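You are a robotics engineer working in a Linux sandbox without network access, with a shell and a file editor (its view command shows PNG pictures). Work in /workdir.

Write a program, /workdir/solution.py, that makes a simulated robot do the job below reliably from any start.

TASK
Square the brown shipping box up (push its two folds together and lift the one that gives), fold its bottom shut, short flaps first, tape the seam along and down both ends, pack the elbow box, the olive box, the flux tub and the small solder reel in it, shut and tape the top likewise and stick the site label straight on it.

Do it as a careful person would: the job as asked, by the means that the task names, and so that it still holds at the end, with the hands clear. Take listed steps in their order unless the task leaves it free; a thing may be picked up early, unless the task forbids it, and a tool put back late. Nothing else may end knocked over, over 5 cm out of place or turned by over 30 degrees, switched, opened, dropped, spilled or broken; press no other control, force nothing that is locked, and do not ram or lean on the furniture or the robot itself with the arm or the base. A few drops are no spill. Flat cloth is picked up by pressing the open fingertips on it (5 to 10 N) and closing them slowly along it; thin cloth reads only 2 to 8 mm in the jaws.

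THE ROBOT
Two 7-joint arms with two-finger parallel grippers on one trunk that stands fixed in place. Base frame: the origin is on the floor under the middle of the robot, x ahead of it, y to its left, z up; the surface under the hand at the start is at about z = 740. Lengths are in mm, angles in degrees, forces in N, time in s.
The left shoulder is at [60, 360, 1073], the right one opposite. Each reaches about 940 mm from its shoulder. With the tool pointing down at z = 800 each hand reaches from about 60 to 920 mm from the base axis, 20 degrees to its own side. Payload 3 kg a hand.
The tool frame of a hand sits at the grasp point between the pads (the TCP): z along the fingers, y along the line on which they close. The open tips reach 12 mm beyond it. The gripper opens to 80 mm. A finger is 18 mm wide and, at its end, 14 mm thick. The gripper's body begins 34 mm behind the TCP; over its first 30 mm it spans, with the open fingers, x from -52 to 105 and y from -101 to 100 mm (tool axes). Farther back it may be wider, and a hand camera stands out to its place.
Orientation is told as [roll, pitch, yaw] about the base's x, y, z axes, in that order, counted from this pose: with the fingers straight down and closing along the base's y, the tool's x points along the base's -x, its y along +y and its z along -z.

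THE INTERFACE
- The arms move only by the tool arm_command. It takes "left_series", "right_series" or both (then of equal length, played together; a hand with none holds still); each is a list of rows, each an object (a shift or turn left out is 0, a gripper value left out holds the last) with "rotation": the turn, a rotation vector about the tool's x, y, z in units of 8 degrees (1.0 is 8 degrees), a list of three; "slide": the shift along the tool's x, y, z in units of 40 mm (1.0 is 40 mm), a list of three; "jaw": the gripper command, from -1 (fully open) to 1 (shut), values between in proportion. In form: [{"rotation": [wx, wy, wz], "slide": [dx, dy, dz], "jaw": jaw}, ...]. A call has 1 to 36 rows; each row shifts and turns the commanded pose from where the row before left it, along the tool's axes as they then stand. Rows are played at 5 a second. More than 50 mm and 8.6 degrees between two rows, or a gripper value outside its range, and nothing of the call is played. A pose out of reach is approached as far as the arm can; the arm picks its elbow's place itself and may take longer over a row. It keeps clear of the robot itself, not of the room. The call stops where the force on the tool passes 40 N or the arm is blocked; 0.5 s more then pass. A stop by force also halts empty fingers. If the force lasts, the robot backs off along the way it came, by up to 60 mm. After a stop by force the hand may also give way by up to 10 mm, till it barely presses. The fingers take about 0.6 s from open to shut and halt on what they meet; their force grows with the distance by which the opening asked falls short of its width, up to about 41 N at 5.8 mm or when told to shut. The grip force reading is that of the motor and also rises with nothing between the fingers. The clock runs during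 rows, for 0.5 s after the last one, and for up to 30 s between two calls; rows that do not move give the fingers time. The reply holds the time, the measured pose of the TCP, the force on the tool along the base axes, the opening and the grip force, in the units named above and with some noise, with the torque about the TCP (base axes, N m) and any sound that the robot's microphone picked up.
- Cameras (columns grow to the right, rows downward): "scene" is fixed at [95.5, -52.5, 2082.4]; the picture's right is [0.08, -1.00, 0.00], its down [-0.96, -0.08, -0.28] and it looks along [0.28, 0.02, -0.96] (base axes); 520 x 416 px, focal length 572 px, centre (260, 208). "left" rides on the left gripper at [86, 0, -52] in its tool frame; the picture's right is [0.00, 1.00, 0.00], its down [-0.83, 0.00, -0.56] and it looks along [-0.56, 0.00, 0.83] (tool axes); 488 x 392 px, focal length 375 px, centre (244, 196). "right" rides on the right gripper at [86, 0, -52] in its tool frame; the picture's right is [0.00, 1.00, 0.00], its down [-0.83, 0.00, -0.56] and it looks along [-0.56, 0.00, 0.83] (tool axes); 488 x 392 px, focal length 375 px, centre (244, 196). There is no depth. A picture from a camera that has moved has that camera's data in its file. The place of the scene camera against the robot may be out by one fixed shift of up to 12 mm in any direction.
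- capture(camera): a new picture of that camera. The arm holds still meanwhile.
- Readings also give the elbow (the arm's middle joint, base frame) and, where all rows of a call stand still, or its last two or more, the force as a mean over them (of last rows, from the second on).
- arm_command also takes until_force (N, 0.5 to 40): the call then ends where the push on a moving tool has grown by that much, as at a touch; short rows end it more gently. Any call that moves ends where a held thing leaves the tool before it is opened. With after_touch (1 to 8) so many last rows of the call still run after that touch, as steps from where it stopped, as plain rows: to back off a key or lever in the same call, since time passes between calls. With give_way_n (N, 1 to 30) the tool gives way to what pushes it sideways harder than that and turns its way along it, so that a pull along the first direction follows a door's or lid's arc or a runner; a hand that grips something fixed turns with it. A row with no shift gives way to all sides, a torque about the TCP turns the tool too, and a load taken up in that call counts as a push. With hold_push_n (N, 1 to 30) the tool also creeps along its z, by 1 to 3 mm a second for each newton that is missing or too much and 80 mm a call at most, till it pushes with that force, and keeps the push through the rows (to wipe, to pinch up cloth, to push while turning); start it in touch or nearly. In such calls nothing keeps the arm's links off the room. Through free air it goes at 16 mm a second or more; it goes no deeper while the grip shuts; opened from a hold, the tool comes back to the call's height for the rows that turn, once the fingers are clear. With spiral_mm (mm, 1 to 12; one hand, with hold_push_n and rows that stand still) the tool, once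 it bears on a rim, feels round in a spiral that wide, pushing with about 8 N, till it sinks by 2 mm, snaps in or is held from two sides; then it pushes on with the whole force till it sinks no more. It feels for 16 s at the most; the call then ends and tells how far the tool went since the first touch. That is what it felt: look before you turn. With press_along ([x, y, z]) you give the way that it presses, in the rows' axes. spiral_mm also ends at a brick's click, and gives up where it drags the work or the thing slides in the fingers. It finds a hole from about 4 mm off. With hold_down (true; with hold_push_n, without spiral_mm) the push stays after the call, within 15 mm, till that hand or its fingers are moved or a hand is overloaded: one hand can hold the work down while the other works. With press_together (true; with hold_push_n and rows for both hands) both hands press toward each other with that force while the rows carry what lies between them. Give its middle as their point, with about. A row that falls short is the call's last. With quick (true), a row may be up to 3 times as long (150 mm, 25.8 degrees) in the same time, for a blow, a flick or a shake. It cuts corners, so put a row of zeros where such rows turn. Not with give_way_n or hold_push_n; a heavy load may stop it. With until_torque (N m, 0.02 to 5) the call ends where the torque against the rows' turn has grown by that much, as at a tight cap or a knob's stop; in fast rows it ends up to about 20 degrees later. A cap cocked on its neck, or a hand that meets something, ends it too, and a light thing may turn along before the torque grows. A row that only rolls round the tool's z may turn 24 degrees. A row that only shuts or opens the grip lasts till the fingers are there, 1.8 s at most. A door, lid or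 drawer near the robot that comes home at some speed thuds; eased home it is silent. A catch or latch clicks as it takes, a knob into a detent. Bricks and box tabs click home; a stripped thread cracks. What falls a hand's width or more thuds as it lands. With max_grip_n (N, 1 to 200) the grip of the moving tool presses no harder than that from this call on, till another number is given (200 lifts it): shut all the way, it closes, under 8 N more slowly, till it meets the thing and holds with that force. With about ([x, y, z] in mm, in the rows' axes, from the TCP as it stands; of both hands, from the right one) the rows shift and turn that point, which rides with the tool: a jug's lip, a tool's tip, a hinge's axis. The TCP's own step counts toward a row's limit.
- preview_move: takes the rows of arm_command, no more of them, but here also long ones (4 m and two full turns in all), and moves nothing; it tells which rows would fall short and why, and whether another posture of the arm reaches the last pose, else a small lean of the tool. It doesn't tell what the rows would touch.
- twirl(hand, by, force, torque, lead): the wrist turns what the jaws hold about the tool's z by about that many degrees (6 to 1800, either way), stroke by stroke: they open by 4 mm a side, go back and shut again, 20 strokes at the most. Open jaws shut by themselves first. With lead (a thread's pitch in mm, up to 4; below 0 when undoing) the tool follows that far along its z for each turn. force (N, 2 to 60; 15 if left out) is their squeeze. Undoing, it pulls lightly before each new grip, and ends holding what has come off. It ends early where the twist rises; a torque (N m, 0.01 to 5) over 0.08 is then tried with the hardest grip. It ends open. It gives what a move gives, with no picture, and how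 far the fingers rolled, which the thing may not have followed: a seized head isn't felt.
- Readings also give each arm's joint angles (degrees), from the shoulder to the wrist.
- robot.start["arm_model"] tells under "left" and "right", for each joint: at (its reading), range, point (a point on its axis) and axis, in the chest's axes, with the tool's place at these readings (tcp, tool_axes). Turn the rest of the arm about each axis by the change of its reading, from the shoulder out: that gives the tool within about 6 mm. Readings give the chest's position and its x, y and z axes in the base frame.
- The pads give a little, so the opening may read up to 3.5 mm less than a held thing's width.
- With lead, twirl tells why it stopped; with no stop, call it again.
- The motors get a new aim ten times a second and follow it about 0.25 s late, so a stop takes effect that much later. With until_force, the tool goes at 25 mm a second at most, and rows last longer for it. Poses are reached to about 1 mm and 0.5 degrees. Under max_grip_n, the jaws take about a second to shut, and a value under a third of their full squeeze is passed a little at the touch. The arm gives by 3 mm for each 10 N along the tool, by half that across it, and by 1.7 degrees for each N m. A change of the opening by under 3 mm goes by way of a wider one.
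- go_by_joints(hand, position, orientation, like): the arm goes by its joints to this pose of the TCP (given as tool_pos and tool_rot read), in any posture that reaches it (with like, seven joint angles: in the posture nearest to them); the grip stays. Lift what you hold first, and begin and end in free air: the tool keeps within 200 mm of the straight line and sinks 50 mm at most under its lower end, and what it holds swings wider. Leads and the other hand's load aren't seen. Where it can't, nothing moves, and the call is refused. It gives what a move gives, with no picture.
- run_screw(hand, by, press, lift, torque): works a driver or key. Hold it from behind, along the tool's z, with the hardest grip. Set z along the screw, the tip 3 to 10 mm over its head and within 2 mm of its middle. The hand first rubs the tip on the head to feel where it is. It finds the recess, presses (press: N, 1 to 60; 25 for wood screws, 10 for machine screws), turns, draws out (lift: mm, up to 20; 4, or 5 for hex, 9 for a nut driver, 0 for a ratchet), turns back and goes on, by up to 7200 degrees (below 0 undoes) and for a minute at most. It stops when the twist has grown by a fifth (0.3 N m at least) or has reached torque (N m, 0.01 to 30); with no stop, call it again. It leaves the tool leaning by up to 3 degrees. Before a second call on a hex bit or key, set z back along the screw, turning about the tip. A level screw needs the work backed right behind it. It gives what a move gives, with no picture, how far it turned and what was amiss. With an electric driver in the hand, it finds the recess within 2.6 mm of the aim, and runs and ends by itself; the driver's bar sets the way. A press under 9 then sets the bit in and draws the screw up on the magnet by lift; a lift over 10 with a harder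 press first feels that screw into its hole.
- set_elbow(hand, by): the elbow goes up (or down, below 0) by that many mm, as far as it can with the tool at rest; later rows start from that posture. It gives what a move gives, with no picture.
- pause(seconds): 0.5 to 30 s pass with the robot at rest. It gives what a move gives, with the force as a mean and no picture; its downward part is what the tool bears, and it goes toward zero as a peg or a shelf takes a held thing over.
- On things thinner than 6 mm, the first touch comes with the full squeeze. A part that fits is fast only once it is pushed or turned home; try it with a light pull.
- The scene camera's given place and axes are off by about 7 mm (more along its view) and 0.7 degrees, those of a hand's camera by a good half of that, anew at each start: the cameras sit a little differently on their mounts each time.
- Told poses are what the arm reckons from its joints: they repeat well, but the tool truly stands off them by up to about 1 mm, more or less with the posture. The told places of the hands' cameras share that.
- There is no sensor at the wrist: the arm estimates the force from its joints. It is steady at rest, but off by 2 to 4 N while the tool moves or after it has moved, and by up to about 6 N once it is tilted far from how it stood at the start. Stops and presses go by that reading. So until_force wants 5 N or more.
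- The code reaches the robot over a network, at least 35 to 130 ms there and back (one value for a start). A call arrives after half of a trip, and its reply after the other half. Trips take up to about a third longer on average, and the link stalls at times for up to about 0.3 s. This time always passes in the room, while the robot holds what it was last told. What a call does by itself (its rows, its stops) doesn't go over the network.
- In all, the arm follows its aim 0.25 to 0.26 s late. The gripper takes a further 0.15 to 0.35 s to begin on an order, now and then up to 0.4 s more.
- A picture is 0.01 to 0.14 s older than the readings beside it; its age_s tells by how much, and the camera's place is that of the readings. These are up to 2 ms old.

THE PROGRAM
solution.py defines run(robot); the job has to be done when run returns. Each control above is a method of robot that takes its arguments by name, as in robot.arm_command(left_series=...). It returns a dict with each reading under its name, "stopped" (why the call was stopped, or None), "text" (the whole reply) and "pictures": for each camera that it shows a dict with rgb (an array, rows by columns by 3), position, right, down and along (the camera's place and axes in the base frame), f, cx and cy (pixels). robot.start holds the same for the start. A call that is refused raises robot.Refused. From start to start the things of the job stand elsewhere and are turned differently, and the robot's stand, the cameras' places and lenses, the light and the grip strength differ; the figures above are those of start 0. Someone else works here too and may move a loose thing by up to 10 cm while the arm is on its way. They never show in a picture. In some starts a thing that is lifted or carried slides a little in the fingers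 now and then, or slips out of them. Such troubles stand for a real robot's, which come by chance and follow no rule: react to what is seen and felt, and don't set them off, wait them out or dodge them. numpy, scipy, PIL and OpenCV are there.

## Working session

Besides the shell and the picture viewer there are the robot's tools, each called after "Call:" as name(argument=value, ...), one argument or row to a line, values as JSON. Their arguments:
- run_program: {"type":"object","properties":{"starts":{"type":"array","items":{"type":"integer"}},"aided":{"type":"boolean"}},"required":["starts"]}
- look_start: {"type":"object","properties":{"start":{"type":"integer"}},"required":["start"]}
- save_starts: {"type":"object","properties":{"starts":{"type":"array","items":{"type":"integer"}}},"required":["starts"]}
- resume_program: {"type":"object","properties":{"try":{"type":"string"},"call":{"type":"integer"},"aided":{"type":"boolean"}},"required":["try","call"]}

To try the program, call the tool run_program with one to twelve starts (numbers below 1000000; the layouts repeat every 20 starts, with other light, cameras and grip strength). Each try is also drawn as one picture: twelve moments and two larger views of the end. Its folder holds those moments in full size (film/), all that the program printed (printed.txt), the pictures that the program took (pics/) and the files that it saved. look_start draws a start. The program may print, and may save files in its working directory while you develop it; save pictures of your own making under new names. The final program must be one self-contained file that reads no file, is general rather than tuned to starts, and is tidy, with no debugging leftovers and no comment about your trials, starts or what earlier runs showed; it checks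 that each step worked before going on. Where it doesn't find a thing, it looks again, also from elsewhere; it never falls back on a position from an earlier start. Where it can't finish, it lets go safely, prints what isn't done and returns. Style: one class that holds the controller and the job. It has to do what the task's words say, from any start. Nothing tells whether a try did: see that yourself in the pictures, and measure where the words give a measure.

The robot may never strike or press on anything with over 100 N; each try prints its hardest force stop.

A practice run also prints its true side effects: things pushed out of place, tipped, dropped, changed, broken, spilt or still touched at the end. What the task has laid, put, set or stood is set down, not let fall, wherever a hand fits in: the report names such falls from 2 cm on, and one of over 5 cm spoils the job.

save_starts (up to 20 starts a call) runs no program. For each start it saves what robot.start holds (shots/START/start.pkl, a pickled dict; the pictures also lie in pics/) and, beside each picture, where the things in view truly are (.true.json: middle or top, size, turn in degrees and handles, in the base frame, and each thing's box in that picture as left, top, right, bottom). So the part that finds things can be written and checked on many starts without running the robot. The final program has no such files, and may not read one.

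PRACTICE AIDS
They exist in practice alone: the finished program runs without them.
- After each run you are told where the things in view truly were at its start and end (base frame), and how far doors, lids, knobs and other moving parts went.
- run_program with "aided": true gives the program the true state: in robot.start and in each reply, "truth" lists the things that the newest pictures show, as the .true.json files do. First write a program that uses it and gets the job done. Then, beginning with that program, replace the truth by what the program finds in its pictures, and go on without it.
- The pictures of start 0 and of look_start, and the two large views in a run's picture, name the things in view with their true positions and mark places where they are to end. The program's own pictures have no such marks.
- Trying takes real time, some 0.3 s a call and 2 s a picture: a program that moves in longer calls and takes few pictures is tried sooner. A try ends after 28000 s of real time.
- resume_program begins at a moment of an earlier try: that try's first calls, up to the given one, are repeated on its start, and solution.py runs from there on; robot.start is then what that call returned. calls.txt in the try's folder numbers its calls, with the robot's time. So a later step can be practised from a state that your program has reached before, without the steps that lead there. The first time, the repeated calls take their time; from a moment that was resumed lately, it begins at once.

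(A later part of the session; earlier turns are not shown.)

```bash
cd /workdir && ls && wc -l dev/p*.py && cat b.sh && cat dev/p1.py
```

```text
__pycache__
b.sh
crop.py
dev
dev_ctx9
mk.sh
mont.py
pics
runs
shots
solution.py
start0
v
  627 dev/p1.py
  190 dev/p2.py
  330 dev/p3.py
   94 dev/p4.py
   59 dev/p5.py
   46 dev/p9.py
 1346 total
#!/bin/bash
# ./b.sh final | ./b.sh [LAST] [run_dir_prefix stage]   (V=1 for forces)
cd /workdir; cat dev/p[1-9].py > solution.py
[ "$1" = final ] && exit
S=None
if [ -n "$2" ]; then f=runs/$2/state$3.pkl; S="'$(base64 -w0 $f)'"; python3 -c "import pickle;print('$f call',pickle.load(open('$f','rb'))[1])"; fi
{ echo "LAST=${1:-99}; VERBOSE=${V:-0}; STATE=$S"; cat dev/harness.py; [ -n "$X" ] && cat $X; } >> solution.py
python3 -m py_compile solution.py
"""Sets up a shipping box, packs it, tapes it shut and labels it.

Lengths are in mm and angles in degrees. A pose is a pair (position, axes). A place on the table is
[x, y, yaw]. At the box, v points across it away from the robot and u along its seam to the right.
"""
import math

import cv2
import numpy as np
from scipy.ndimage import map_coordinates
from scipy.optimize import minimize
from scipy.spatial.transform import Rotation

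HANDS = ('left', 'right')
UP = np.array([0.0, 0.0, 1.0])
FINGERS_DOWN = np.diag([-1.0, 1.0, -1.0])
SHOULDER = {'left': (60, 360), 'right': (60, -360)}
HOME = {'left': (450, 300, 1150), 'right': (450, -500, 1150)}
PLAIN_POSTURE = [0, -15, 0, 130, 0, 60, 0]
ELBOW_BACK = [92, 37, -27, 94, -32, 69, -60]
ELBOW_WIDE = [70, -55, -100, 135, -70, 55, -150]
CLAMPING = {'left': [-40, 45, 75, 135, 125, 35, -80], 'right': [-30, 10, 0, 145, 75, 90, -45]}
REACHING_AHEAD = [30, 10, 15, 120, -90, 40, -150]
CAMERA_IN_TOOL = (86, 0, -52)
FINGERTIP_DEPTH = 101.7
# Where to look from, in turn: so far ahead of, to the left of and farther from where a thing is expected.
VIEWS = ((0, 0, 0), (0, 0, 120), (-60, 0, 0), (60, 0, 0), (0, 60, 0), (0, -60, 0),
         (-110, 0, 120), (110, 0, 120), (0, 150, 120), (0, -150, 120))
TABLE = 740.0
SAFE_HEIGHT = 1120.0
ATTEMPTS = 4

LONG, SHORT, WALL, FLAP, CARD = 240.0, 170.0, 101.0, 86.0, 3.5
HALF_U, HALF_V = LONG / 2 + CARD, SHORT / 2 + CARD
RIM_INVERTED, RIM_UPRIGHT = TABLE + FLAP + WALL, TABLE + CARD + WALL
TOP_INVERTED, TOP_UPRIGHT = RIM_INVERTED + 2, RIM_UPRIGHT + 1
SPREAD = -22.0
# For each quarter turn of the box: its bottom flaps, the spot (v, z) of the end walls that the fingers hold, the
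# angle by which the cameras first stand out towards the robot, the tools' first and last lean, and their opening.
TURNS = {1: ((0, 0), (-10, 52), 60, (28, 28), 50),
         2: ((90, 90), (-52, 15), 60, (28, 28), 50),
         3: ((90, 90), (-40, 60), 90, (10, 39), 36)}

# The gun as it lies: x towards its nose, z up, from the middle of its outline.
GUN_LEVEL = 769.0
GUN_GRIP = (-127.0, -17.5, 0.0)
GUN_CORE = (33.0, 9.0, 27.0)
GUN_ROLLER = (141.0, -50.0, 0.0)
GUN_REACH = GUN_ROLLER[0] - GUN_GRIP[0]
ROLLER_RADIUS = 12.6
ROLLER_ON_WALL = HALF_U + ROLLER_RADIUS
GUN_HANGING = np.array([[0.0, 0.0, 1.0], [0.0, -1.0, 0.0], [1.0, 0.0, 0.0]])
GUN_IN_LINE = 66.0
NEAREST_GRIP = 312.0
TAIL = 45.0
END_LEAN = -82.0
WEAK_GRIP = 31.0
PADS_GIVE, GAP_PER_DEGREE, MOST_PRISED = 1.8, 0.36, 24.0

TRAY_FLOOR, TRAY_RIM = 744.0, 752.0
# name: length, width, height, colour of the top, place across the box, the item that it stands on
ITEMS = {
    'elbow box': (76, 48, 40, 'blue', 40, None),
    'olive box': (54, 40, 32, 'yellow', -32, None),
    'flux tub': (52, 52, 40, 'red', 33, 'elbow box'),
    'small solder reel': (52, 52, 30, 'green', -29, 'olive box'),
}
LABEL_LENGTH, LABEL_WIDTH, LABEL_LEVEL, LABEL_ACROSS = 114.0, 76.0, 815.0, -43.0


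class Trouble(Exception):
    """A step did not go as it should."""


def vec(*values):
    return np.array(values, float)


def sind(angle):
    return math.sin(math.radians(angle))


def cosd(angle):
    return math.cos(math.radians(angle))


def wrap(angle, period=360):
    return (angle + period / 2) % period - period / 2


def turned(axis, angle):
    return Rotation.from_rotvec(np.asarray(axis, float) * math.radians(angle)).as_matrix()


def tool_axes(along, camera_side):
    """The axes of a tool whose fingers point one way while its camera stands out to another."""
    z = along / np.linalg.norm(along)
    x = camera_side - (camera_side @ z) * z
    x = x / np.linalg.norm(x)
    return np.column_stack([x, np.cross(z, x), z])


def touching(point, axes, spot):
    """The pose that brings a spot of the tool to a point."""
    return point - axes @ vec(*spot), axes


def shifted(pose, shift):
    return pose[0] + shift, pose[1]


def box_frame(place, height):
    """The middle of a place at some height, with its directions u and v."""
    v = vec(cosd(place[2]), sind(place[2]), 0)
    return vec(place[0], place[1], height), np.cross(v, UP), v


def block(xs, ys, zs):
    return np.array([(x, y, z) for x in xs for y in ys for z in zs], float)


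def drum(x, y, radius, zs):
    return np.array([(x + radius * cosd(a), y + radius * sind(a), z) for a in range(0, 360, 15) for z in zs])


def carton(quarters, bottom, top):
    """The squared box on the table as a shape.

    It has been rolled away from the robot by so many quarter turns from upright; bottom and top
    are the angles by which its (short, long) flaps are folded in.
    """
    plates = []
    for reach, span, order, kind in ((HALF_U, HALF_V, [1, 0, 2], 0), (HALF_V, HALF_U, [0, 1, 2], 1)):
        for side in (1, -1):
            plates.append(block([side * reach], [-span, span], [-WALL / 2, WALL / 2])[:, order])
            for end, angle in ((-1, bottom[kind]), (1, top[kind])):
                hinge = WALL / 2 + CARD * sind(angle)
                edges = ((reach, hinge), (reach - FLAP * sind(angle), hinge + FLAP * cosd(angle)))
                plates.append(np.array([(side * a, b, end * z) for a, z in edges
                                        for b in (4 - span, span - 4)])[:, order])
    plates = np.array(plates) @ turned((0, 1, 0), 90 * quarters).T
    return {'brown': list(plates + UP * (TABLE - plates[..., 2].min()))}


def item_top(name, level=TRAY_FLOOR):
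    length, width, height, colour = ITEMS[name][:4]
    z = [level + height]
    if length == width:
        return {colour: [drum(0, 0, width / 2, z)]}
    ends = [-length / 2, length / 2]
    return {colour: [block(ends, [1, width / 2], z)], 'white': [block(ends, [-width / 2, 1], z)]}


def label_sheet(level):
    return {'white': [block([-LABEL_LENGTH / 2, LABEL_LENGTH / 2], [-LABEL_WIDTH / 2, LABEL_WIDTH / 2], [level])]}


def outline(corners, place):
    return ((corners @ turned(UP, place[2]).T)[:, :2] + place[:2]).astype(np.float32)


def depth_in(corners, point):
    """How deep a point lies within an outline; below 0 outside."""
    return cv2.pointPolygonTest(cv2.convexHull(corners), (float(point[0]), float(point[1])), True)


def hand_underside(gap):
    return np.vstack([block([-31, 31], np.linspace(-101, 101, 9), [-34]), block([-52], [-17, 17], [-45, -62, -80]),
                      block([45, 65, 85, 105], [-20, 20], [-37]), block([-9, 9], [-gap / 2 - 14, gap / 2 + 14], [12])])


# A shape names, for each colour, the convex pieces that show it.
FLAT_BOX = {'brown': [block([-136, 136], [-205, 205], [TABLE + 8])]}
LABEL_ON_FEEDER = {**label_sheet(LABEL_LEVEL), 'dark': [block([62, 80], [-50, 50], [812])]
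                   + [block([-15, 62], [side * 43, side * 54], [812]) for side in (1, -1)]}
GUN_OUTLINE = np.vstack([drum(33, 9, 55, [0]), block([-153, -90], [-28, -7], [0]), drum(141, -50, 13, [0])[::3]])
LYING_GUN = {'red': [drum(33, 9, 38, [797]), block([-153, -24], [-28, -7], [754, 785])],
             'brown': [drum(33 + 47 * cosd(a), 9 + 47 * sind(a), 6, [794]) for a in range(0, 360, 20)]}


class Packer:
    def __init__(self, robot):
        self.robot = robot
        self.readings = {}
        self.note(robot.start)
        self.aim = {hand: self.pose(hand) for hand in HANDS}
        self.mount_error = {hand: np.zeros(3) for hand in HANDS}
        self.sight_error = {hand: np.zeros(2) for hand in HANDS}
        self.colour_cast = {hand: np.zeros(2) for hand in HANDS}
        self.view = None
        self.box = None
        self.gun = None
        self.gun_home = None
        self.elbow_room = None
        self.label = None
        self.items = {}
        self.lying_place = None
        self.work_place = None
        self.roller_in_tool = None
        self.gun_in_tool = None
        self.core_size = None
        self.handle_width = None
        self.release = None

    # ---------------------------------------------------------------- moving

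    def note(self, reply):
        self.readings.update(reply)
        return reply

    def pose(self, hand):
        turn = Rotation.from_euler('xyz', self.readings[hand + '_tool_rot'], degrees=True).as_matrix()
        return vec(*self.readings[hand + '_tool_pos']), turn @ FINGERS_DOWN

    def force(self, hand):
        return vec(*self.readings[hand + '_ft_force'])

    def opening(self, hand):
        return self.readings[hand + '_finger_gap']

    def heard(self):
        return ' '.join(line for line in self.readings['text'].splitlines() if line.startswith('heard'))

    def pause(self, seconds):
        self.note(self.robot.pause(seconds=seconds))

    def grip(self, hand, gap, squeeze=200):
        rows = [{'jaw': 1 - gap / 40}] + [{}] * 3
        for _ in range(2):
            if not self.note(self.robot.arm_command(**{hand + '_series': rows}, max_grip_n=squeeze))['stopped']:
                break

    def rows_through(self, ways, step, turn):
        """Rows that lead each hand from its commanded pose through its list of poses, in step."""
        rows = {hand: [] for hand in ways}
        at = {hand: self.aim[hand] for hand in ways}
        for k in range(max(map(len, ways.values()))):
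            goals = {hand: way[min(k, len(way) - 1)] for hand, way in ways.items()}
            shifts = {hand: goals[hand][0] - at[hand][0] for hand in ways}
            turns = {hand: Rotation.from_matrix(at[hand][1].T @ goals[hand][1]).as_rotvec() for hand in ways}
            count = math.ceil(max([0.5] + [np.linalg.norm(shifts[hand]) / step for hand in ways]
                                  + [math.degrees(np.linalg.norm(turns[hand])) / turn for hand in ways]))
            for hand in ways:
                for i in range(count):
                    axes = at[hand][1] @ Rotation.from_rotvec(turns[hand] * i / count).as_matrix()
                    rows[hand].append({'slide': (axes.T @ shifts[hand] / count / 40).tolist(),
                                       'rotation': (np.degrees(turns[hand]) / count / 8).tolist()})
            at = goals
        return rows

    def attempt(self, left=None, right=None, step=45, turn=8, gap=None, pressing=False, **options):
        """Moves through lists of poses and tells whether the hands got to the end.

        A hand that is pressing goes on from its commanded pose, a free one from its measured pose.
        """
        ways = {hand: way for hand, way in zip(HANDS, (left, right)) if way}
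        if not pressing:
            self.aim.update({hand: self.pose(hand) for hand in ways})
        rows = self.rows_through(ways, step, turn)
        if gap is not None:
            for series in rows.values():
                series[0]['jaw'] = 1 - gap / 40
        for first in range(0, max(map(len, rows.values())), 36):
            part = {hand + '_series': series[first:first + 36] for hand, series in rows.items()}
            reply = self.note(self.robot.arm_command(**part, **options))
            if reply['stopped'] or 'out of reach' in reply['text']:
                self.aim.update({hand: self.pose(hand) for hand in ways})
                if 'left the tool' in (reply['stopped'] or ''):
                    raise Trouble('what was held slipped out of the fingers')
                return False
        self.aim.update({hand: way[-1] for hand, way in ways.items()})
        return True

    def move(self, *ways, **options):
        if not self.attempt(*ways, **options):
            raise Trouble(self.readings['stopped'] or 'a pose was out of reach')

    def move_both(self, pairs, **options):
        self.move([pair[0] for pair in pairs], [pair[1] for pair in pairs], **options)

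    @staticmethod
    def tilt_and_yaw(axes, near):
        """Splits an orientation into a tilt and a yaw, which is counted within half a turn of a given one."""
        hinge = np.cross(-UP, axes[:, 2])
        size = np.linalg.norm(hinge)
        tilt = hinge / max(size, 1e-9) * math.atan2(size, -axes[2, 2])
        level = Rotation.from_rotvec(-tilt).as_matrix() @ axes @ FINGERS_DOWN
        return np.append(tilt, near + wrap(math.degrees(math.atan2(level[1, 0], level[0, 0])) - near))

    def way_over(self, hand, goal, height):
        """Up to a height, across while the wrist turns the way that it can, and down to a pose."""
        sense = 1 if hand == 'left' else -1
        rolled = sense * (self.readings[hand + '_joint angles'][6] - 30)
        ends = [np.concatenate([position[:2], [max(position[2], height)], self.tilt_and_yaw(axes, near)])
                for (position, axes), near in ((self.pose(hand), rolled), (goal, -sense * 75))]
        return [(at[:3], Rotation.from_rotvec(at[3:6]).as_matrix() @ turned(UP, at[6]) @ FINGERS_DOWN)
                for at in np.linspace(*ends, 7)] + [goal]

    def travel(self, left=None, right=None, height=SAFE_HEIGHT, gap=None):
        goals = {hand: goal for hand, goal in zip(HANDS, (left, right)) if goal}
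        if self.attempt(**{hand: self.way_over(hand, goal, height) for hand, goal in goals.items()}, gap=gap):
            return
        if self.readings['stopped']:
            raise Trouble(self.readings['stopped'])
        for hand, goal in goals.items():
            way = self.way_over(hand, goal, height)
            if self.attempt(**{hand: way}):
                continue
            self.swing(hand, way[-2])
            self.move(**{hand: [goal]})

    def swing(self, hand, pose, **options):
        orientation = Rotation.from_matrix(pose[1] @ FINGERS_DOWN).as_euler('xyz', degrees=True)
        try:
            self.note(self.robot.go_by_joints(hand=hand, position=pose[0].tolist(),
                                              orientation=orientation.tolist(), **options))
        except self.robot.Refused as refusal:
            raise Trouble(f'the {hand} hand found no way: {refusal}') from refusal

    def reach(self, hand, pose, posture):
        """Takes a hand to a pose in free air, if it can with its arm in a certain posture."""
        try:
            self.swing(hand, pose, like=posture)
        except Trouble:
            self.travel(**{hand: pose})

    def raise_elbow(self, hand, height):
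        missing = height - self.readings[hand + '_elbow'][2]
        if missing > 20:
            self.note(self.robot.set_elbow(hand=hand, by=missing))

    def unwind(self, hand):
        """Brings an arm whose shoulder or elbow has wound up back into its plain posture."""
< truncated lines 364-395 >
...st[hand] = vec(np.median(red[table]) + 0.13, np.median(blue[table]) + 0.18)
        bright = np.max([cv2.GaussianBlur(picture['rgb'], (0, 0), 0.8).max(2) for picture in pictures], 0)[270:]
        pads = []
        for corner in (bright[:, :160], bright[:, :-161:-1]):
            dark = (corner < np.median(corner[75:95, 55:75]) + 18).astype(np.uint8)
            parts = cv2.connectedComponents(cv2.morphologyEx(dark, cv2.MORPH_OPEN, np.ones((3, 3))))[1]
            rows, columns = np.nonzero(parts == np.median(parts[75:95, 55:75]))
            if not len(rows) or rows.min() == 0 or columns.max() > 135:
                return
            pads.append((columns.max(), rows.min() + 270))
        (left_reach, left_top), (right_reach, right_top) = pads
        if abs(left_top - right_top) < 7:
            focal, middle_x, middle_y = (pictures[-1][key] for key in ('f', 'cx', 'cy'))
            depth = focal * 80 / (2 * middle_x - left_reach - right_reach - 1)
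            self.mount_error[hand] = vec((right_reach - left_reach) / 2 * depth / focal,
                                         32.2 - ((left_top + right_top) / 2 - middle_y) * depth / focal,
                                         FINGERTIP_DEPTH - depth)

    def capture(self, hand):
        return self.robot.capture(camera=hand)['pictures'][hand]

    def develop(self, hand, picture):
        """A picture with its camera's corrected place and, for each colour, how surely each pixel has it."""
        axes = np.column_stack([picture[key] for key in ('right', 'down', 'along')])
        rgb = cv2.GaussianBlur(picture['rgb'], (0, 0), 0.8).astype(np.float32) + 4
        red = np.log(rgb[..., 0] / rgb[..., 1]) - self.colour_cast[hand][0]
        blue = np.log(rgb[..., 2] / rgb[..., 1]) - self.colour_cast[hand][1]
        value = rgb.max(2) / np.percentile(rgb.max(2), 99.5)

        def surely(*margins):
            return np.clip(np.min(margins, 0), -1, 1).astype(np.float32)

        plain = 4 - np.hypot(red, blue) / 0.07
        colours = {
            'brown': surely((red - 0.06) / 0.08, (-0.27 - blue) / 0.07, (0.85 - red) / 0.1),
            'table': surely((-0.02 - red) / 0.05, (-0.06 - blue) / 0.05, (red + 0.4) / 0.1),
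            'red': surely((red - 0.25) / 0.15, (red + blue - 0.15) / 0.15, (blue + 0.4) / 0.1),
            'blue': surely((blue - red - 0.25) / 0.12, blue / 0.05, (value - 0.6) / 0.1),
            'yellow': surely((-0.2 - blue) / 0.1, (0.14 - red) / 0.06, (red + 0.11) / 0.04, (value - 0.7) / 0.1),
            'green': surely((-0.36 - red) / 0.12, (0.05 - blue) / 0.1),
            'dark': surely((0.55 - value) / 0.1, plain),
            'white': surely((value - 0.85) / 0.12, plain),
        }
        for name in ('blue', 'yellow', 'white'):
            colours[name] = cv2.morphologyEx(colours[name], cv2.MORPH_CLOSE, np.ones((7, 7)))
        colours['green'] = cv2.morphologyEx(colours['green'], cv2.MORPH_CLOSE, np.ones((35, 35)))
        offset = self.mount_error[hand] - np.append(self.sight_error[hand], 0) * FINGERTIP_DEPTH
        return {'position': vec(*picture['position']) + axes @ offset, 'axes': axes, 'focal': picture['f'],
                'middle': vec(picture['cx'], picture['cy']) - 0.5 - self.sight_error[hand] * picture['f'],
                'colours': colours, 'warmth': red - blue, 'brightness': np.log(rgb[..., 1])}

    def look(self, hand):
        self.view = self.develop(hand, self.capture(hand))
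        return self.view

    @staticmethod
    def viewpoint(hand, point, distance, slant=19, around=0):
        """The pose from which a hand's camera sees a point, from the side of that arm's shoulder or around it."""
        azimuth = around + math.degrees(math.atan2(point[1] - SHOULDER[hand][1], point[0] - SHOULDER[hand][0]))
        axes = turned(UP, azimuth) @ turned((0, 1, 0), 15) @ FINGERS_DOWN
        sight = turned(UP, azimuth) @ vec(sind(slant), 0, -cosd(slant))
        return touching(point - sight * distance, axes, CAMERA_IN_TOOL)

    @staticmethod
    def pixels(view, points):
        seen = (points - view['position']) @ view['axes']
        return view['middle'] + view['focal'] * seen[..., :2] / np.maximum(seen[..., 2:], 1)

    def sample(self, layer, points):
        """The values of a layer of the last picture at some points in space; 0 outside of the picture."""
        return map_coordinates(layer, self.pixels(self.view, points).T[::-1], order=1)

    @staticmethod
    def on_level(view, pixels, level):
        rays = np.column_stack([(pixels - view['middle']) / view['focal'], np.ones(len(pixels))]) @ view['axes'].T
        return view['position'] + rays * ((level - view['position'][2]) / np.minimum(rays[:, 2:], -0.05))

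    def overlap(self, view, shape, origin, axes):
        """The sum of a picture's agreement with a shape over the shape's pixels, and their number."""
        total = count = 0
        for colour, pieces in shape.items():
            mask = np.zeros(view['colours'][colour].shape, np.uint8)
            for piece in pieces:
                corners = np.clip(self.pixels(view, piece @ axes.T + origin), -4000, 4000)
                cv2.fillConvexPoly(mask, cv2.convexHull(np.round(corners * 16).astype(np.int32)), 1, shift=4)
            area = cv2.countNonZero(mask)
            total += cv2.mean(view['colours'][colour], mask)[0] * area
            count += area
        return total, count

    def agreement(self, view, shape, place):
        return self.overlap(view, shape, vec(place[0], place[1], 0), turned(UP, place[2]))

    @staticmethod
    def climb(gain, start, steps):
        for scale in (1.0, 0.4):
            simplex = np.vstack([start, start + np.diag(steps) * scale])
            start = minimize(lambda x: -gain(x), start, method='Nelder-Mead',
                             options={'initial_simplex': simplex, 'xatol': 0.1, 'fatol': 1e9, 'maxfev': 150}).x
        return start

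    def fit(self, view, shape, guess):
        """The place near a guess where a shape agrees best with a picture, and how well (1 at best)."""
        place = self.climb(lambda p: self.agreement(view, shape, p)[0], vec(*guess), (8, 8, 5))
        total, count = self.agreement(view, shape, place)
        return place, total / max(count, 200)

    def spot(self, view, shape, yaws, least=0.6):
        """Searches a whole picture for a shape, from the patches that have its first piece's colour and size."""
        colour, pieces = next(iter(shape.items()))
        single = colour != 'brown'
        corners = pieces[0] if single else np.vstack(pieces)
        size = cv2.contourArea(cv2.convexHull(corners[:, :2].astype(np.float32)))
        level, middle = corners[:, 2].max(), corners.mean(0)
        mask = cv2.morphologyEx((view['colours'][colour] > 0).astype(np.uint8), cv2.MORPH_OPEN, np.ones((3, 3)))
        best, quality = None, least
        for border in cv2.findContours(mask, cv2.RETR_EXTERNAL, cv2.CHAIN_APPROX_SIMPLE)[0]:
            patch = cv2.convexHull(self.on_level(view, border[:, 0], level)[:, :2].astype(np.float32))
            cut_off = border.min() == 0 or (border[:, 0] >= vec(*mask.shape[::-1]) - 1).any()
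            if (single and cut_off) or not 0.45 < cv2.contourArea(patch) / size < (1.9 if single else 4):
                continue
            centre = vec(*cv2.minAreaRect(patch)[0], 0)
            guesses = [np.append((centre - turned(UP, yaw) @ middle)[:2], yaw) for yaw in yaws]
            place, match = self.fit(view, shape, max(guesses, key=lambda p: self.agreement(view, shape, p)[0]))
            if match > quality:
                best, quality = place, match
        return best

    def recognise(self, view, shapes, yaws):
        """The place of a thing in a picture, if it shows there, and which of some shapes fits it best."""
        place = next((place for place in (self.spot(view, shape, yaws) for shape in shapes) if place is not None), None)
        if place is None:
            return None, None
        places = [self.fit(view, shape, place)[0] for shape in shapes]
        best = int(np.argmax([self.agreement(view, *pair)[0] for pair in zip(shapes, places)]))
        return places[best], best

    def find(self, name, hand, shapes, guess, distance, yaws, slant=19):
        """Looks at where a thing is expected, and round about if it is not there, and recognises it."""
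        target = vec(guess[0], guess[1], max(piece[:, 2].max() for pieces in shapes[0].values() for piece in pieces))
        for _ in range(4):
            for ahead, aside, farther in VIEWS:
                pose = self.viewpoint(hand, target + vec(ahead, aside, 0), distance + farther, slant)
                try:
                    self.travel(**{hand: pose}, height=min(SAFE_HEIGHT, pose[0][2] + 80), gap=80)
                except Trouble:
                    if self.readings['stopped']:
                        raise
                place, which = self.recognise(self.look(hand), shapes, yaws)
                if place is not None and math.dist(place[:2], target[:2]) > 0.12 * distance:
                    target[:2] = place[:2]
                    break
                if place is not None and not farther:
                    return place, which
            else:
                break
        raise Trouble(f'the {name} was not found')

    def still_there(self, hand, shape, place):
        """A last look before the fingers go down, since someone may have moved the thing."""
        view = self.look(hand)
        total, count = self.agreement(view, shape, place)
        seen = self.fit(view, shape, place)[0]
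        gained = self.agreement(view, shape, seen)[0] - total
        return total > -0.4 * count and (gained < 0.04 * count or math.dist(seen[:2], place[:2]) < 12)

    def find_box(self, *shapes, distance=370):
        """Finds the box and tells which of some shapes it has."""
        self.box, which = self.find('box', 'right', shapes, self.box, distance, range(-40, 41, 10))
        return which

    def expect_box(self, *shapes):
        if self.find_box(*shapes):
            raise Trouble('the box does not look as it should')

    def find_gun(self):
        self.gun = self.find('tape gun', 'right', [LYING_GUN], self.gun, 420, range(-60, 61, 8))[0]
        self.gun[2] = wrap(self.gun[2])

    def find_item(self, name):
        self.items[name] = self.find(name, 'left', [item_top(name)], self.items[name], 280, range(0, 360, 15), 6)[0]

    def find_label(self):
        self.label = self.find('label', 'left', [LABEL_ON_FEEDER], self.label, 330, range(-40, 41, 10), 12)[0]

    def align_camera(self, hand, shape, place, level, around):
        """Finds how a camera is tilted on its mount: seen from two sides, a thing must lie at one place."""
        point = vec(place[0], place[1], level)
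        places, levers = [], []
        for angle in (0, around):
            self.travel(**{hand: self.viewpoint(hand, point, 400, 19, angle)}, gap=80)
            view = self.look(hand)
            seen, match = self.fit(view, shape, place)
            if match < 0.5:
                return
            axes = view['axes']
            places.append(seen[:2])
            levers.append((400 - FINGERTIP_DEPTH) * (axes - np.outer(axes[:, 2], axes[2] / axes[2, 2]))[:2, :2])
        tilt = np.linalg.solve(levers[0] - levers[1], places[1] - places[0])
        if np.linalg.norm(tilt) < math.radians(2):
            self.sight_error[hand] += tilt

    def align_cameras(self):
        self.find_gun()
        self.align_camera('right', LYING_GUN, self.gun, 797, 130)
        self.go_home('right')
        self.find_label()
        self.align_camera('left', LABEL_ON_FEEDER, self.label, LABEL_LEVEL, -130)

    def survey(self):
        """Looks the table over, and chooses where to lay the squared box and where to work on it."""
        axes = turned((0, 1, 0), 15) @ FINGERS_DOWN
        sought = {'box': (FLAT_BOX, range(-40, 41, 10)), 'tape gun': (LYING_GUN, range(-60, 61, 8)),
                  'label': (LABEL_ON_FEEDER, range(-40, 41, 10))}
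        sought.update({name: (item_top(name), range(0, 360, 15)) for name in ITEMS})
        rounds = (((330, 150), (330, -470)), ((440, 260), (380, -230)), ((470, 40), (480, -480)),
                  ((330, 330), (520, -230)), ((380, 40), (400, -650)))
        pictures = {hand: [self.robot.start['pictures'][hand]] for hand in HANDS}
        found, edges = {}, []
        for number, cameras in enumerate(rounds):
            self.travel(*(touching(vec(x, y, 1270), axes, CAMERA_IN_TOOL) for x, y in cameras), gap=80)
            for hand in HANDS:
                pictures[hand].append(self.capture(hand))
                self.calibrate(hand, pictures[hand])
                view = self.develop(hand, pictures[hand][-1])
                if number == 0:
                    rows = np.nonzero((view['colours']['table'][:, 120:-120] > 0).mean(1) > 0.3)[0]
                    edges += [self.on_level(view, np.array([[view['middle'][0], row]]), TABLE)[0, 0] for row in rows[:1]]
                for name, (shape, yaws) in sought.items():
                    if name not in found and (hand == 'right') == (name in ('box', 'tape gun')):
                        place = self.spot(view, shape, yaws)
                        if place is not None:
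                            found[name] = place
            if number and len(found) > 3 and all(name in found or name in ITEMS for name in sought):
                break
        else:
            raise Trouble('not found: ' + ', '.join(name for name in sought if name not in found))
        self.box, self.gun, self.label = found['box'], found['tape gun'], found['label']
        among_items = np.mean([found[name] for name in ITEMS if name in found], 0)
        self.items = {name: found.get(name, among_items) for name in ITEMS}
        for name in ITEMS:
            if name not in found:
                self.find_item(name)
        self.align_cameras()
        x = max([490.0] + [edge + 115 for edge in edges])
        beside = [place[1] - 65 for place in self.items.values()]
        beside += [corner[1] for corner in self.feeder_outline() if corner[0] < x + 180]
        y = float(np.clip(min(beside) - HALF_U - 35, -200, -160))
        self.work_place = vec(x, y, 0)

    def feeder_outline(self):
        return outline(block(np.linspace(-57, 86, 6), [-60, 60], [0]), self.label)

    def obstacles(self, but=None):
        """The things to the left of the box, each as an outline with the height of its top."""
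        things = [(outline(np.vstack(sum(item_top(name).values(), [])), place), TRAY_FLOOR + ITEMS[name][2])
                  for name, place in self.items.items() if name != but]
        return things + [(self.feeder_outline(), LABEL_LEVEL)]

    @staticmethod
    def clearance(pose, gap, obstacles):
        points = hand_underside(gap) @ pose[1].T + pose[0]
        return min(max(point[2] - top, -depth_in(corners, point)) for corners, top in obstacles for point in points)
```

```bash
cd /workdir && sed -n 318,362p dev/p1.py; cat dev/p2.py
```

```text
            raise Trouble(f'the {hand} hand found no way: {refusal}') from refusal

    def reach(self, hand, pose, posture):
        """Takes a hand to a pose in free air, if it can with its arm in a certain posture."""
        try:
            self.swing(hand, pose, like=posture)
        except Trouble:
            self.travel(**{hand: pose})

    def raise_elbow(self, hand, height):
        missing = height - self.readings[hand + '_elbow'][2]
        if missing > 20:
            self.note(self.robot.set_elbow(hand=hand, by=missing))

    def unwind(self, hand):
        """Brings an arm whose shoulder or elbow has wound up back into its plain posture."""
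        joints = self.readings[hand + '_joint angles']
        if max(abs(joints[0]), abs(joints[2]), 2 * abs(joints[4])) > 60:
            self.swing(hand, self.pose(hand), like=PLAIN_POSTURE)

    def go_home(self, *hands):
        self.travel(**{hand: (vec(*HOME[hand]), FINGERS_DOWN) for hand in hands or HANDS})
        for hand in hands or HANDS:
            self.unwind(hand)

    def withdraw(self, step=15, **shifts):
        """Shifts hands from where they stand, as far as they get."""
        self.attempt(**{hand: [shifted(self.pose(hand), shift)] for hand, shift in shifts.items()}, step=step)

    def let_go(self):
        """Puts down what the hands hold, lifts them from wherever a step left them and takes them home."""
        if self.release:
            self.release()
            self.release = None
        self.withdraw(**{hand: UP * np.clip(SAFE_HEIGHT - self.pose(hand)[0][2], 0, 200) for hand in HANDS})
        for hand in HANDS:
            self.go_home(hand)
            self.swing(hand, self.pose(hand), like=PLAIN_POSTURE)

    # ---------------------------------------------------------------- seeing

    def calibrate(self, hand, pictures):
        """Reads a camera's colour cast off the table and its mounting error off the open fingertips."""
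        rgb = cv2.GaussianBlur(pictures[-1]['rgb'], (0, 0), 1.2) + 4.0
        red, blue = np.log(rgb[..., 0] / rgb[..., 1]), np.log(rgb[..., 2] / rgb[..., 1])
    # ---------------------------------------------------------------- squaring and turning the box

    @staticmethod
    def on_folds(place, opened, lift, squeeze, leans, slope=None):
        """Both hands at the two folds of the tube.

        Its wall creases are opened by an angle, its lower crease is lifted off the table, and its lower
        long wall has a slope (by default the one that keeps the folds level). Once the tube is open, that
        crease stays in one place, since it would jam if it had to slide on the table.
        """
        middle, u, _ = box_frame(place, TABLE + 4 + lift)
        if slope is None:
            slope = math.degrees(math.atan2(SHORT * sind(opened), LONG + SHORT * cosd(opened)))
        left = LONG * (-u * cosd(slope) + UP * sind(slope))
        right = SHORT * (u * cosd(opened - slope) + UP * sind(opened - slope))
        crease = middle + u * np.interp(opened, (30, 85), (-(left + right) @ u / 2, 108))
        inward = squeeze - 3 * sind(min(opened, 90))
        deep = np.interp(opened, (10, 30, 60, 120), (4, 3, 3, -6))
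        return (touching(crease + left + u * inward, tool_axes(u * sind(leans[0]) - UP * cosd(leans[0]), -u),
                         (-9, 0, 10)),
                touching(crease + right - u * inward, tool_axes(-u * sind(leans[1]) - UP * cosd(leans[1]), u),
                         (-9, 0, deep)))

    def make_room(self):
        """Moves the gun and slides the flat box aside, as far as that is needed for the hands to fit beside it."""
        tray = np.append(np.mean(list(self.items.values()), 0)[:2], self.items['olive box'][2])
        obstacles = self.obstacles() + [(outline(block([-108, 108], [-108, 108], [0]), tray), TRAY_RIM)]
        way = box_frame((0, 0, min(self.box[2], 0)), 0)[1]
        for shift in range(0, 61, 10):
            goal = self.box + way * shift
            if self.clearance(self.on_folds(goal, 2, 0, -5, (0, -8), 0)[0], 50, obstacles) > 3:
                break
        self.lying_place = vec(self.work_place[0], np.clip(goal[1], -240, -130), 0)
        self.elbow_room = np.vstack([outline(block([-136, 136], [-212, 0], [0]), goal),
                                     outline(block([-105, 105], [-255], [0]), goal),
                                     outline(block([-110, 110], [-260], [0]), self.lying_place)])
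        self.ready_gun()
        if shift:
            above = vec(self.box[0], self.box[1], TABLE + 40), turned(UP, self.box[2] + 90) @ FINGERS_DOWN
            self.travel(right=above, gap=50)
            self.attempt(right=[shifted(above, -UP * 30)], step=3, until_force=6)
            pressed = shifted(self.pose('right'), -UP * 2)
            self.move(right=[pressed, shifted(pressed, way * (shift + 3))], step=4)
            self.move(right=[shifted(self.aim['right'], UP * 40)], step=10, pressing=True)

    def part_hands(self):
        """Sets down the box that is held between the hands."""
        self.attempt(*([shifted(self.pose(hand), -UP * 40)] for hand in HANDS), step=2, until_force=6)
        self.withdraw(5, left=vec(0, 22, 3), right=vec(0, -22, 3))

    def square_up(self):
        """Squeezes the flat box open between its folds, overbends its creases and lays it down square."""
        self.go_home('left')
        if self.find_box(FLAT_BOX, carton(1, (0, 0), (0, 0)), distance=480):
            return
        self.make_room()
        self.find_box(FLAT_BOX, distance=480)
        flat = self.box

        def held_flat(lift, squeeze):
            return self.on_folds(flat, 2, lift, squeeze, (0, -8), None if lift else 0)

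        def opening(angle):
            place = flat + (self.lying_place - flat) * np.clip((angle - 25) / 55, 0, 1)
            leans = (max(np.interp(angle, (20, 80), (0, 22)), 1.05 * angle - 95),
                     np.interp(angle, (20, 60, 100), (-8, 8, 0)))
            return self.on_folds(place, angle, np.interp(angle, (10, 45, 80, 100), (45, 25, 20, 2)),
                                 np.interp(angle, (60, 100), (4, 1)), leans)

        beside = held_flat(0, -6)
        self.travel(*(shifted(pose, UP * 110) for pose in beside), gap=50)
        if not self.still_there('right', FLAT_BOX, flat):
            raise Trouble('the box has been moved')
        self.move_both([[shifted(pose, UP * 50) for pose in beside]], step=25)
        self.move_both([[shifted(pose, UP * 6) for pose in beside]], step=4, until_force=10)
        if not self.attempt(*([pose] for pose in beside), step=1, until_force=10):
            if self.pose('left')[0][2] > beside[0][0][2] + 2.5:
                raise Trouble('the fingers did not get down beside the box')
        self.release = self.part_hands
        self.move_both([held_flat(0, 1.5)], step=4, pressing=True)
        self.move_both([held_flat(45, 1.5), held_flat(45, 3), held_flat(45, 4)], step=10, pressing=True)
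        self.move_both([opening(angle) for angle in np.arange(4, 131, 3)], pressing=True)
        self.pause(8)
        laying = ((130, 44, 41, 0), (115, 40, 40, 0), (100, 34, 40, -5), (90, 26, 38, -10), (87, 16, 36, -10),
                  (86, 9, 34, -10), (85, 4, 28, -10))
        self.move_both([self.on_folds(self.lying_place, angle, 1, 2, leans, slope)
                        for angle, slope, *leans in laying], step=10, pressing=True)
        apart = vec(0, 15, 6)
        self.move([shifted(self.aim['left'], apart), shifted(self.aim['left'], vec(0, 20, 200))],
                  [shifted(self.aim['right'], vec(0, -30, 6)), shifted(self.aim['right'], vec(0, -40, 60))],
                  step=15, pressing=True)
        self.box, self.release = self.lying_place, None
        self.go_home('left')
        self.expect_box(carton(1, (0, 0), (0, 0)), FLAT_BOX)

    @staticmethod
    def on_end_walls(quarters, place, angle, lift, half):
        """Both hands at the end walls of the box, which is rolled on by an angle from so many quarter turns."""
        bottom, spot, first, leans, _ = TURNS[quarters]
        corners = np.vstack(carton(quarters, bottom, (0, 0))['brown'])
        corners -= UP * corners[:4, 2].mean()
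        roll = turned((0, 1, 0), angle)
        middle, u, v = box_frame(place, TABLE + lift - (corners @ roll.T)[:, 2].min())
        across, _, high = roll @ vec(spot[0], 0, spot[1])
        camera_side = UP * cosd(first - angle) - v * sind(first - angle)
        lean = np.interp(angle, (0, 90), leans)
        return [touching(middle + v * across + UP * high - side * u * half,
                         tool_axes(side * u * cosd(lean) - camera_side * sind(lean), camera_side), (9, 0, 12))
                for side in (1, -1)]

    def quarter_turn(self, quarters, goal):
        """Clamps the box by its end walls and rolls it a quarter turn away from the robot onto a new place."""
        bottom, *_, gap = TURNS[quarters]
        before, after = carton(quarters, bottom, (0, 0)), carton(quarters + 1, bottom, (0, 0))
        if self.find_box(before, after):
            return
        start = self.box

        def clamp(angle, lift, half):
            place = start + (goal - start) * np.clip((angle - 15) / 65, 0, 1)
            return self.on_end_walls(quarters, place, angle, lift, half)

        tight = HALF_U - 9
        for hand, pose in zip(HANDS, clamp(0, 220, 170)):
            self.reach(hand, pose, CLAMPING[hand])
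        self.move_both([clamp(0, 100, 150), clamp(0, 0, 150)], step=30, gap=gap)
        self.raise_elbow('left', 1310)
        self.move_both([clamp(0, 0, HALF_U + 5)], step=10)
        self.release = self.part_hands
        self.move_both([clamp(0, 0, tight)], step=3, pressing=True)
        self.move_both([clamp(0, lift, tight) for lift in (2, 6, 12, 20)]
                       + [clamp(angle, 20, tight) for angle in range(5, 91, 5)], step=20, pressing=True)
        self.move_both([clamp(90, -1, tight)], step=5, pressing=True)
        self.pause(2)
        self.move_both([clamp(90, -1, HALF_U + 4)], step=3, pressing=True)
        self.box, self.release = goal, None
        self.move_both([clamp(90, 0, 140), clamp(90, 130, 160)], step=25)
        self.go_home()
        self.expect_box(after, before)

    # ---------------------------------------------------------------- flaps

    def on_short_flaps(self, rim, angle, lift=0):
        """Both open hands with their inner fingers on the short flaps, their cameras clear of the long ones."""
        middle, u, v = box_frame(self.box, rim - 4)
        radius = np.interp(angle, (0, 15, 90, 105), (75, 72, 36, 34))
        inward = radius * sind(angle) - CARD * cosd(angle) - np.interp(angle, (80, 100), (7, -7))
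        height = radius * cosd(angle) + CARD * sind(angle) + lift
        return [touching(middle - side * u * (LONG / 2 - inward) + UP * height,
                         tool_axes(-UP, -v * cosd(12) - side * u * sind(12)), (0, -side * 47, 12)) for side in (1, -1)]

    def on_long_flaps(self, rim, angle, lift=0, inside=False):
        """Both shut hands on the long flaps, the left one on the near flap."""
        middle, u, v = box_frame(self.box, rim)
        radius = np.interp(angle, (0, 90), (72, 60))
        inward = radius * sind(angle) + (12 if inside else -12 - CARD * cosd(angle))
        height = radius * cosd(angle) + (0 if inside else CARD * sind(angle)) + lift
        return [touching(middle - side * (v * (SHORT / 2 - inward) + u * (45 + lift / 2)) + UP * height,
                         tool_axes(side * u * sind(20) - UP * cosd(20), -side * u), (9, 0, 12)) for side in (1, -1)]

    def fold_flaps(self, rim, long_flaps_at):
        """Overbends the short flaps so that they stay down, then folds the long ones over them."""
        for overbend in (156, 162, 166):
            self.travel(*self.on_short_flaps(rim, -15, 50), gap=80)
            self.move_both([self.on_short_flaps(rim, -15)], step=25)
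            self.move_both([self.on_short_flaps(rim, angle) for angle in [*range(0, 150, 15), overbend]],
                           step=15, pressing=True)
            self.pause(10)
            self.move_both([self.on_short_flaps(rim, 125), self.on_short_flaps(rim, 90, 10),
                            self.on_short_flaps(rim, 90, 130)], step=25, pressing=True)
            first = long_flaps_at - 14
            self.travel(*self.on_long_flaps(rim, first, 50), gap=0)
            self.move_both([self.on_long_flaps(rim, angle) for angle in np.arange(first, 1, 7)], step=20)
            if self.attempt(*zip(*(self.on_long_flaps(rim, angle) for angle in (10, 20, 30, 40))),
                            pressing=True, until_force=15):
                break
            self.move_both([self.on_long_flaps(rim, first), self.on_long_flaps(rim, first, 60)], step=20)
        else:
            raise Trouble('the long flaps catch on the short ones')
        self.move_both([self.on_long_flaps(rim, angle) for angle in (50, 60, 75, 88, 93)], step=15, pressing=True)
        self.pause(10)
        self.move_both([self.on_long_flaps(rim, 60), self.on_long_flaps(rim, 30), self.on_long_flaps(rim, 20, 60)],
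                       step=20, pressing=True)
        self.go_home()

    def fold_bottom(self):
        shapes = [carton(2, flaps, (0, 0)) for flaps in ((0, 0), (88, 0), (88, 52))]
        if self.find_box(*shapes) < 2:
            self.fold_flaps(RIM_INVERTED, 0)
            self.expect_box(*shapes[::-1])
```

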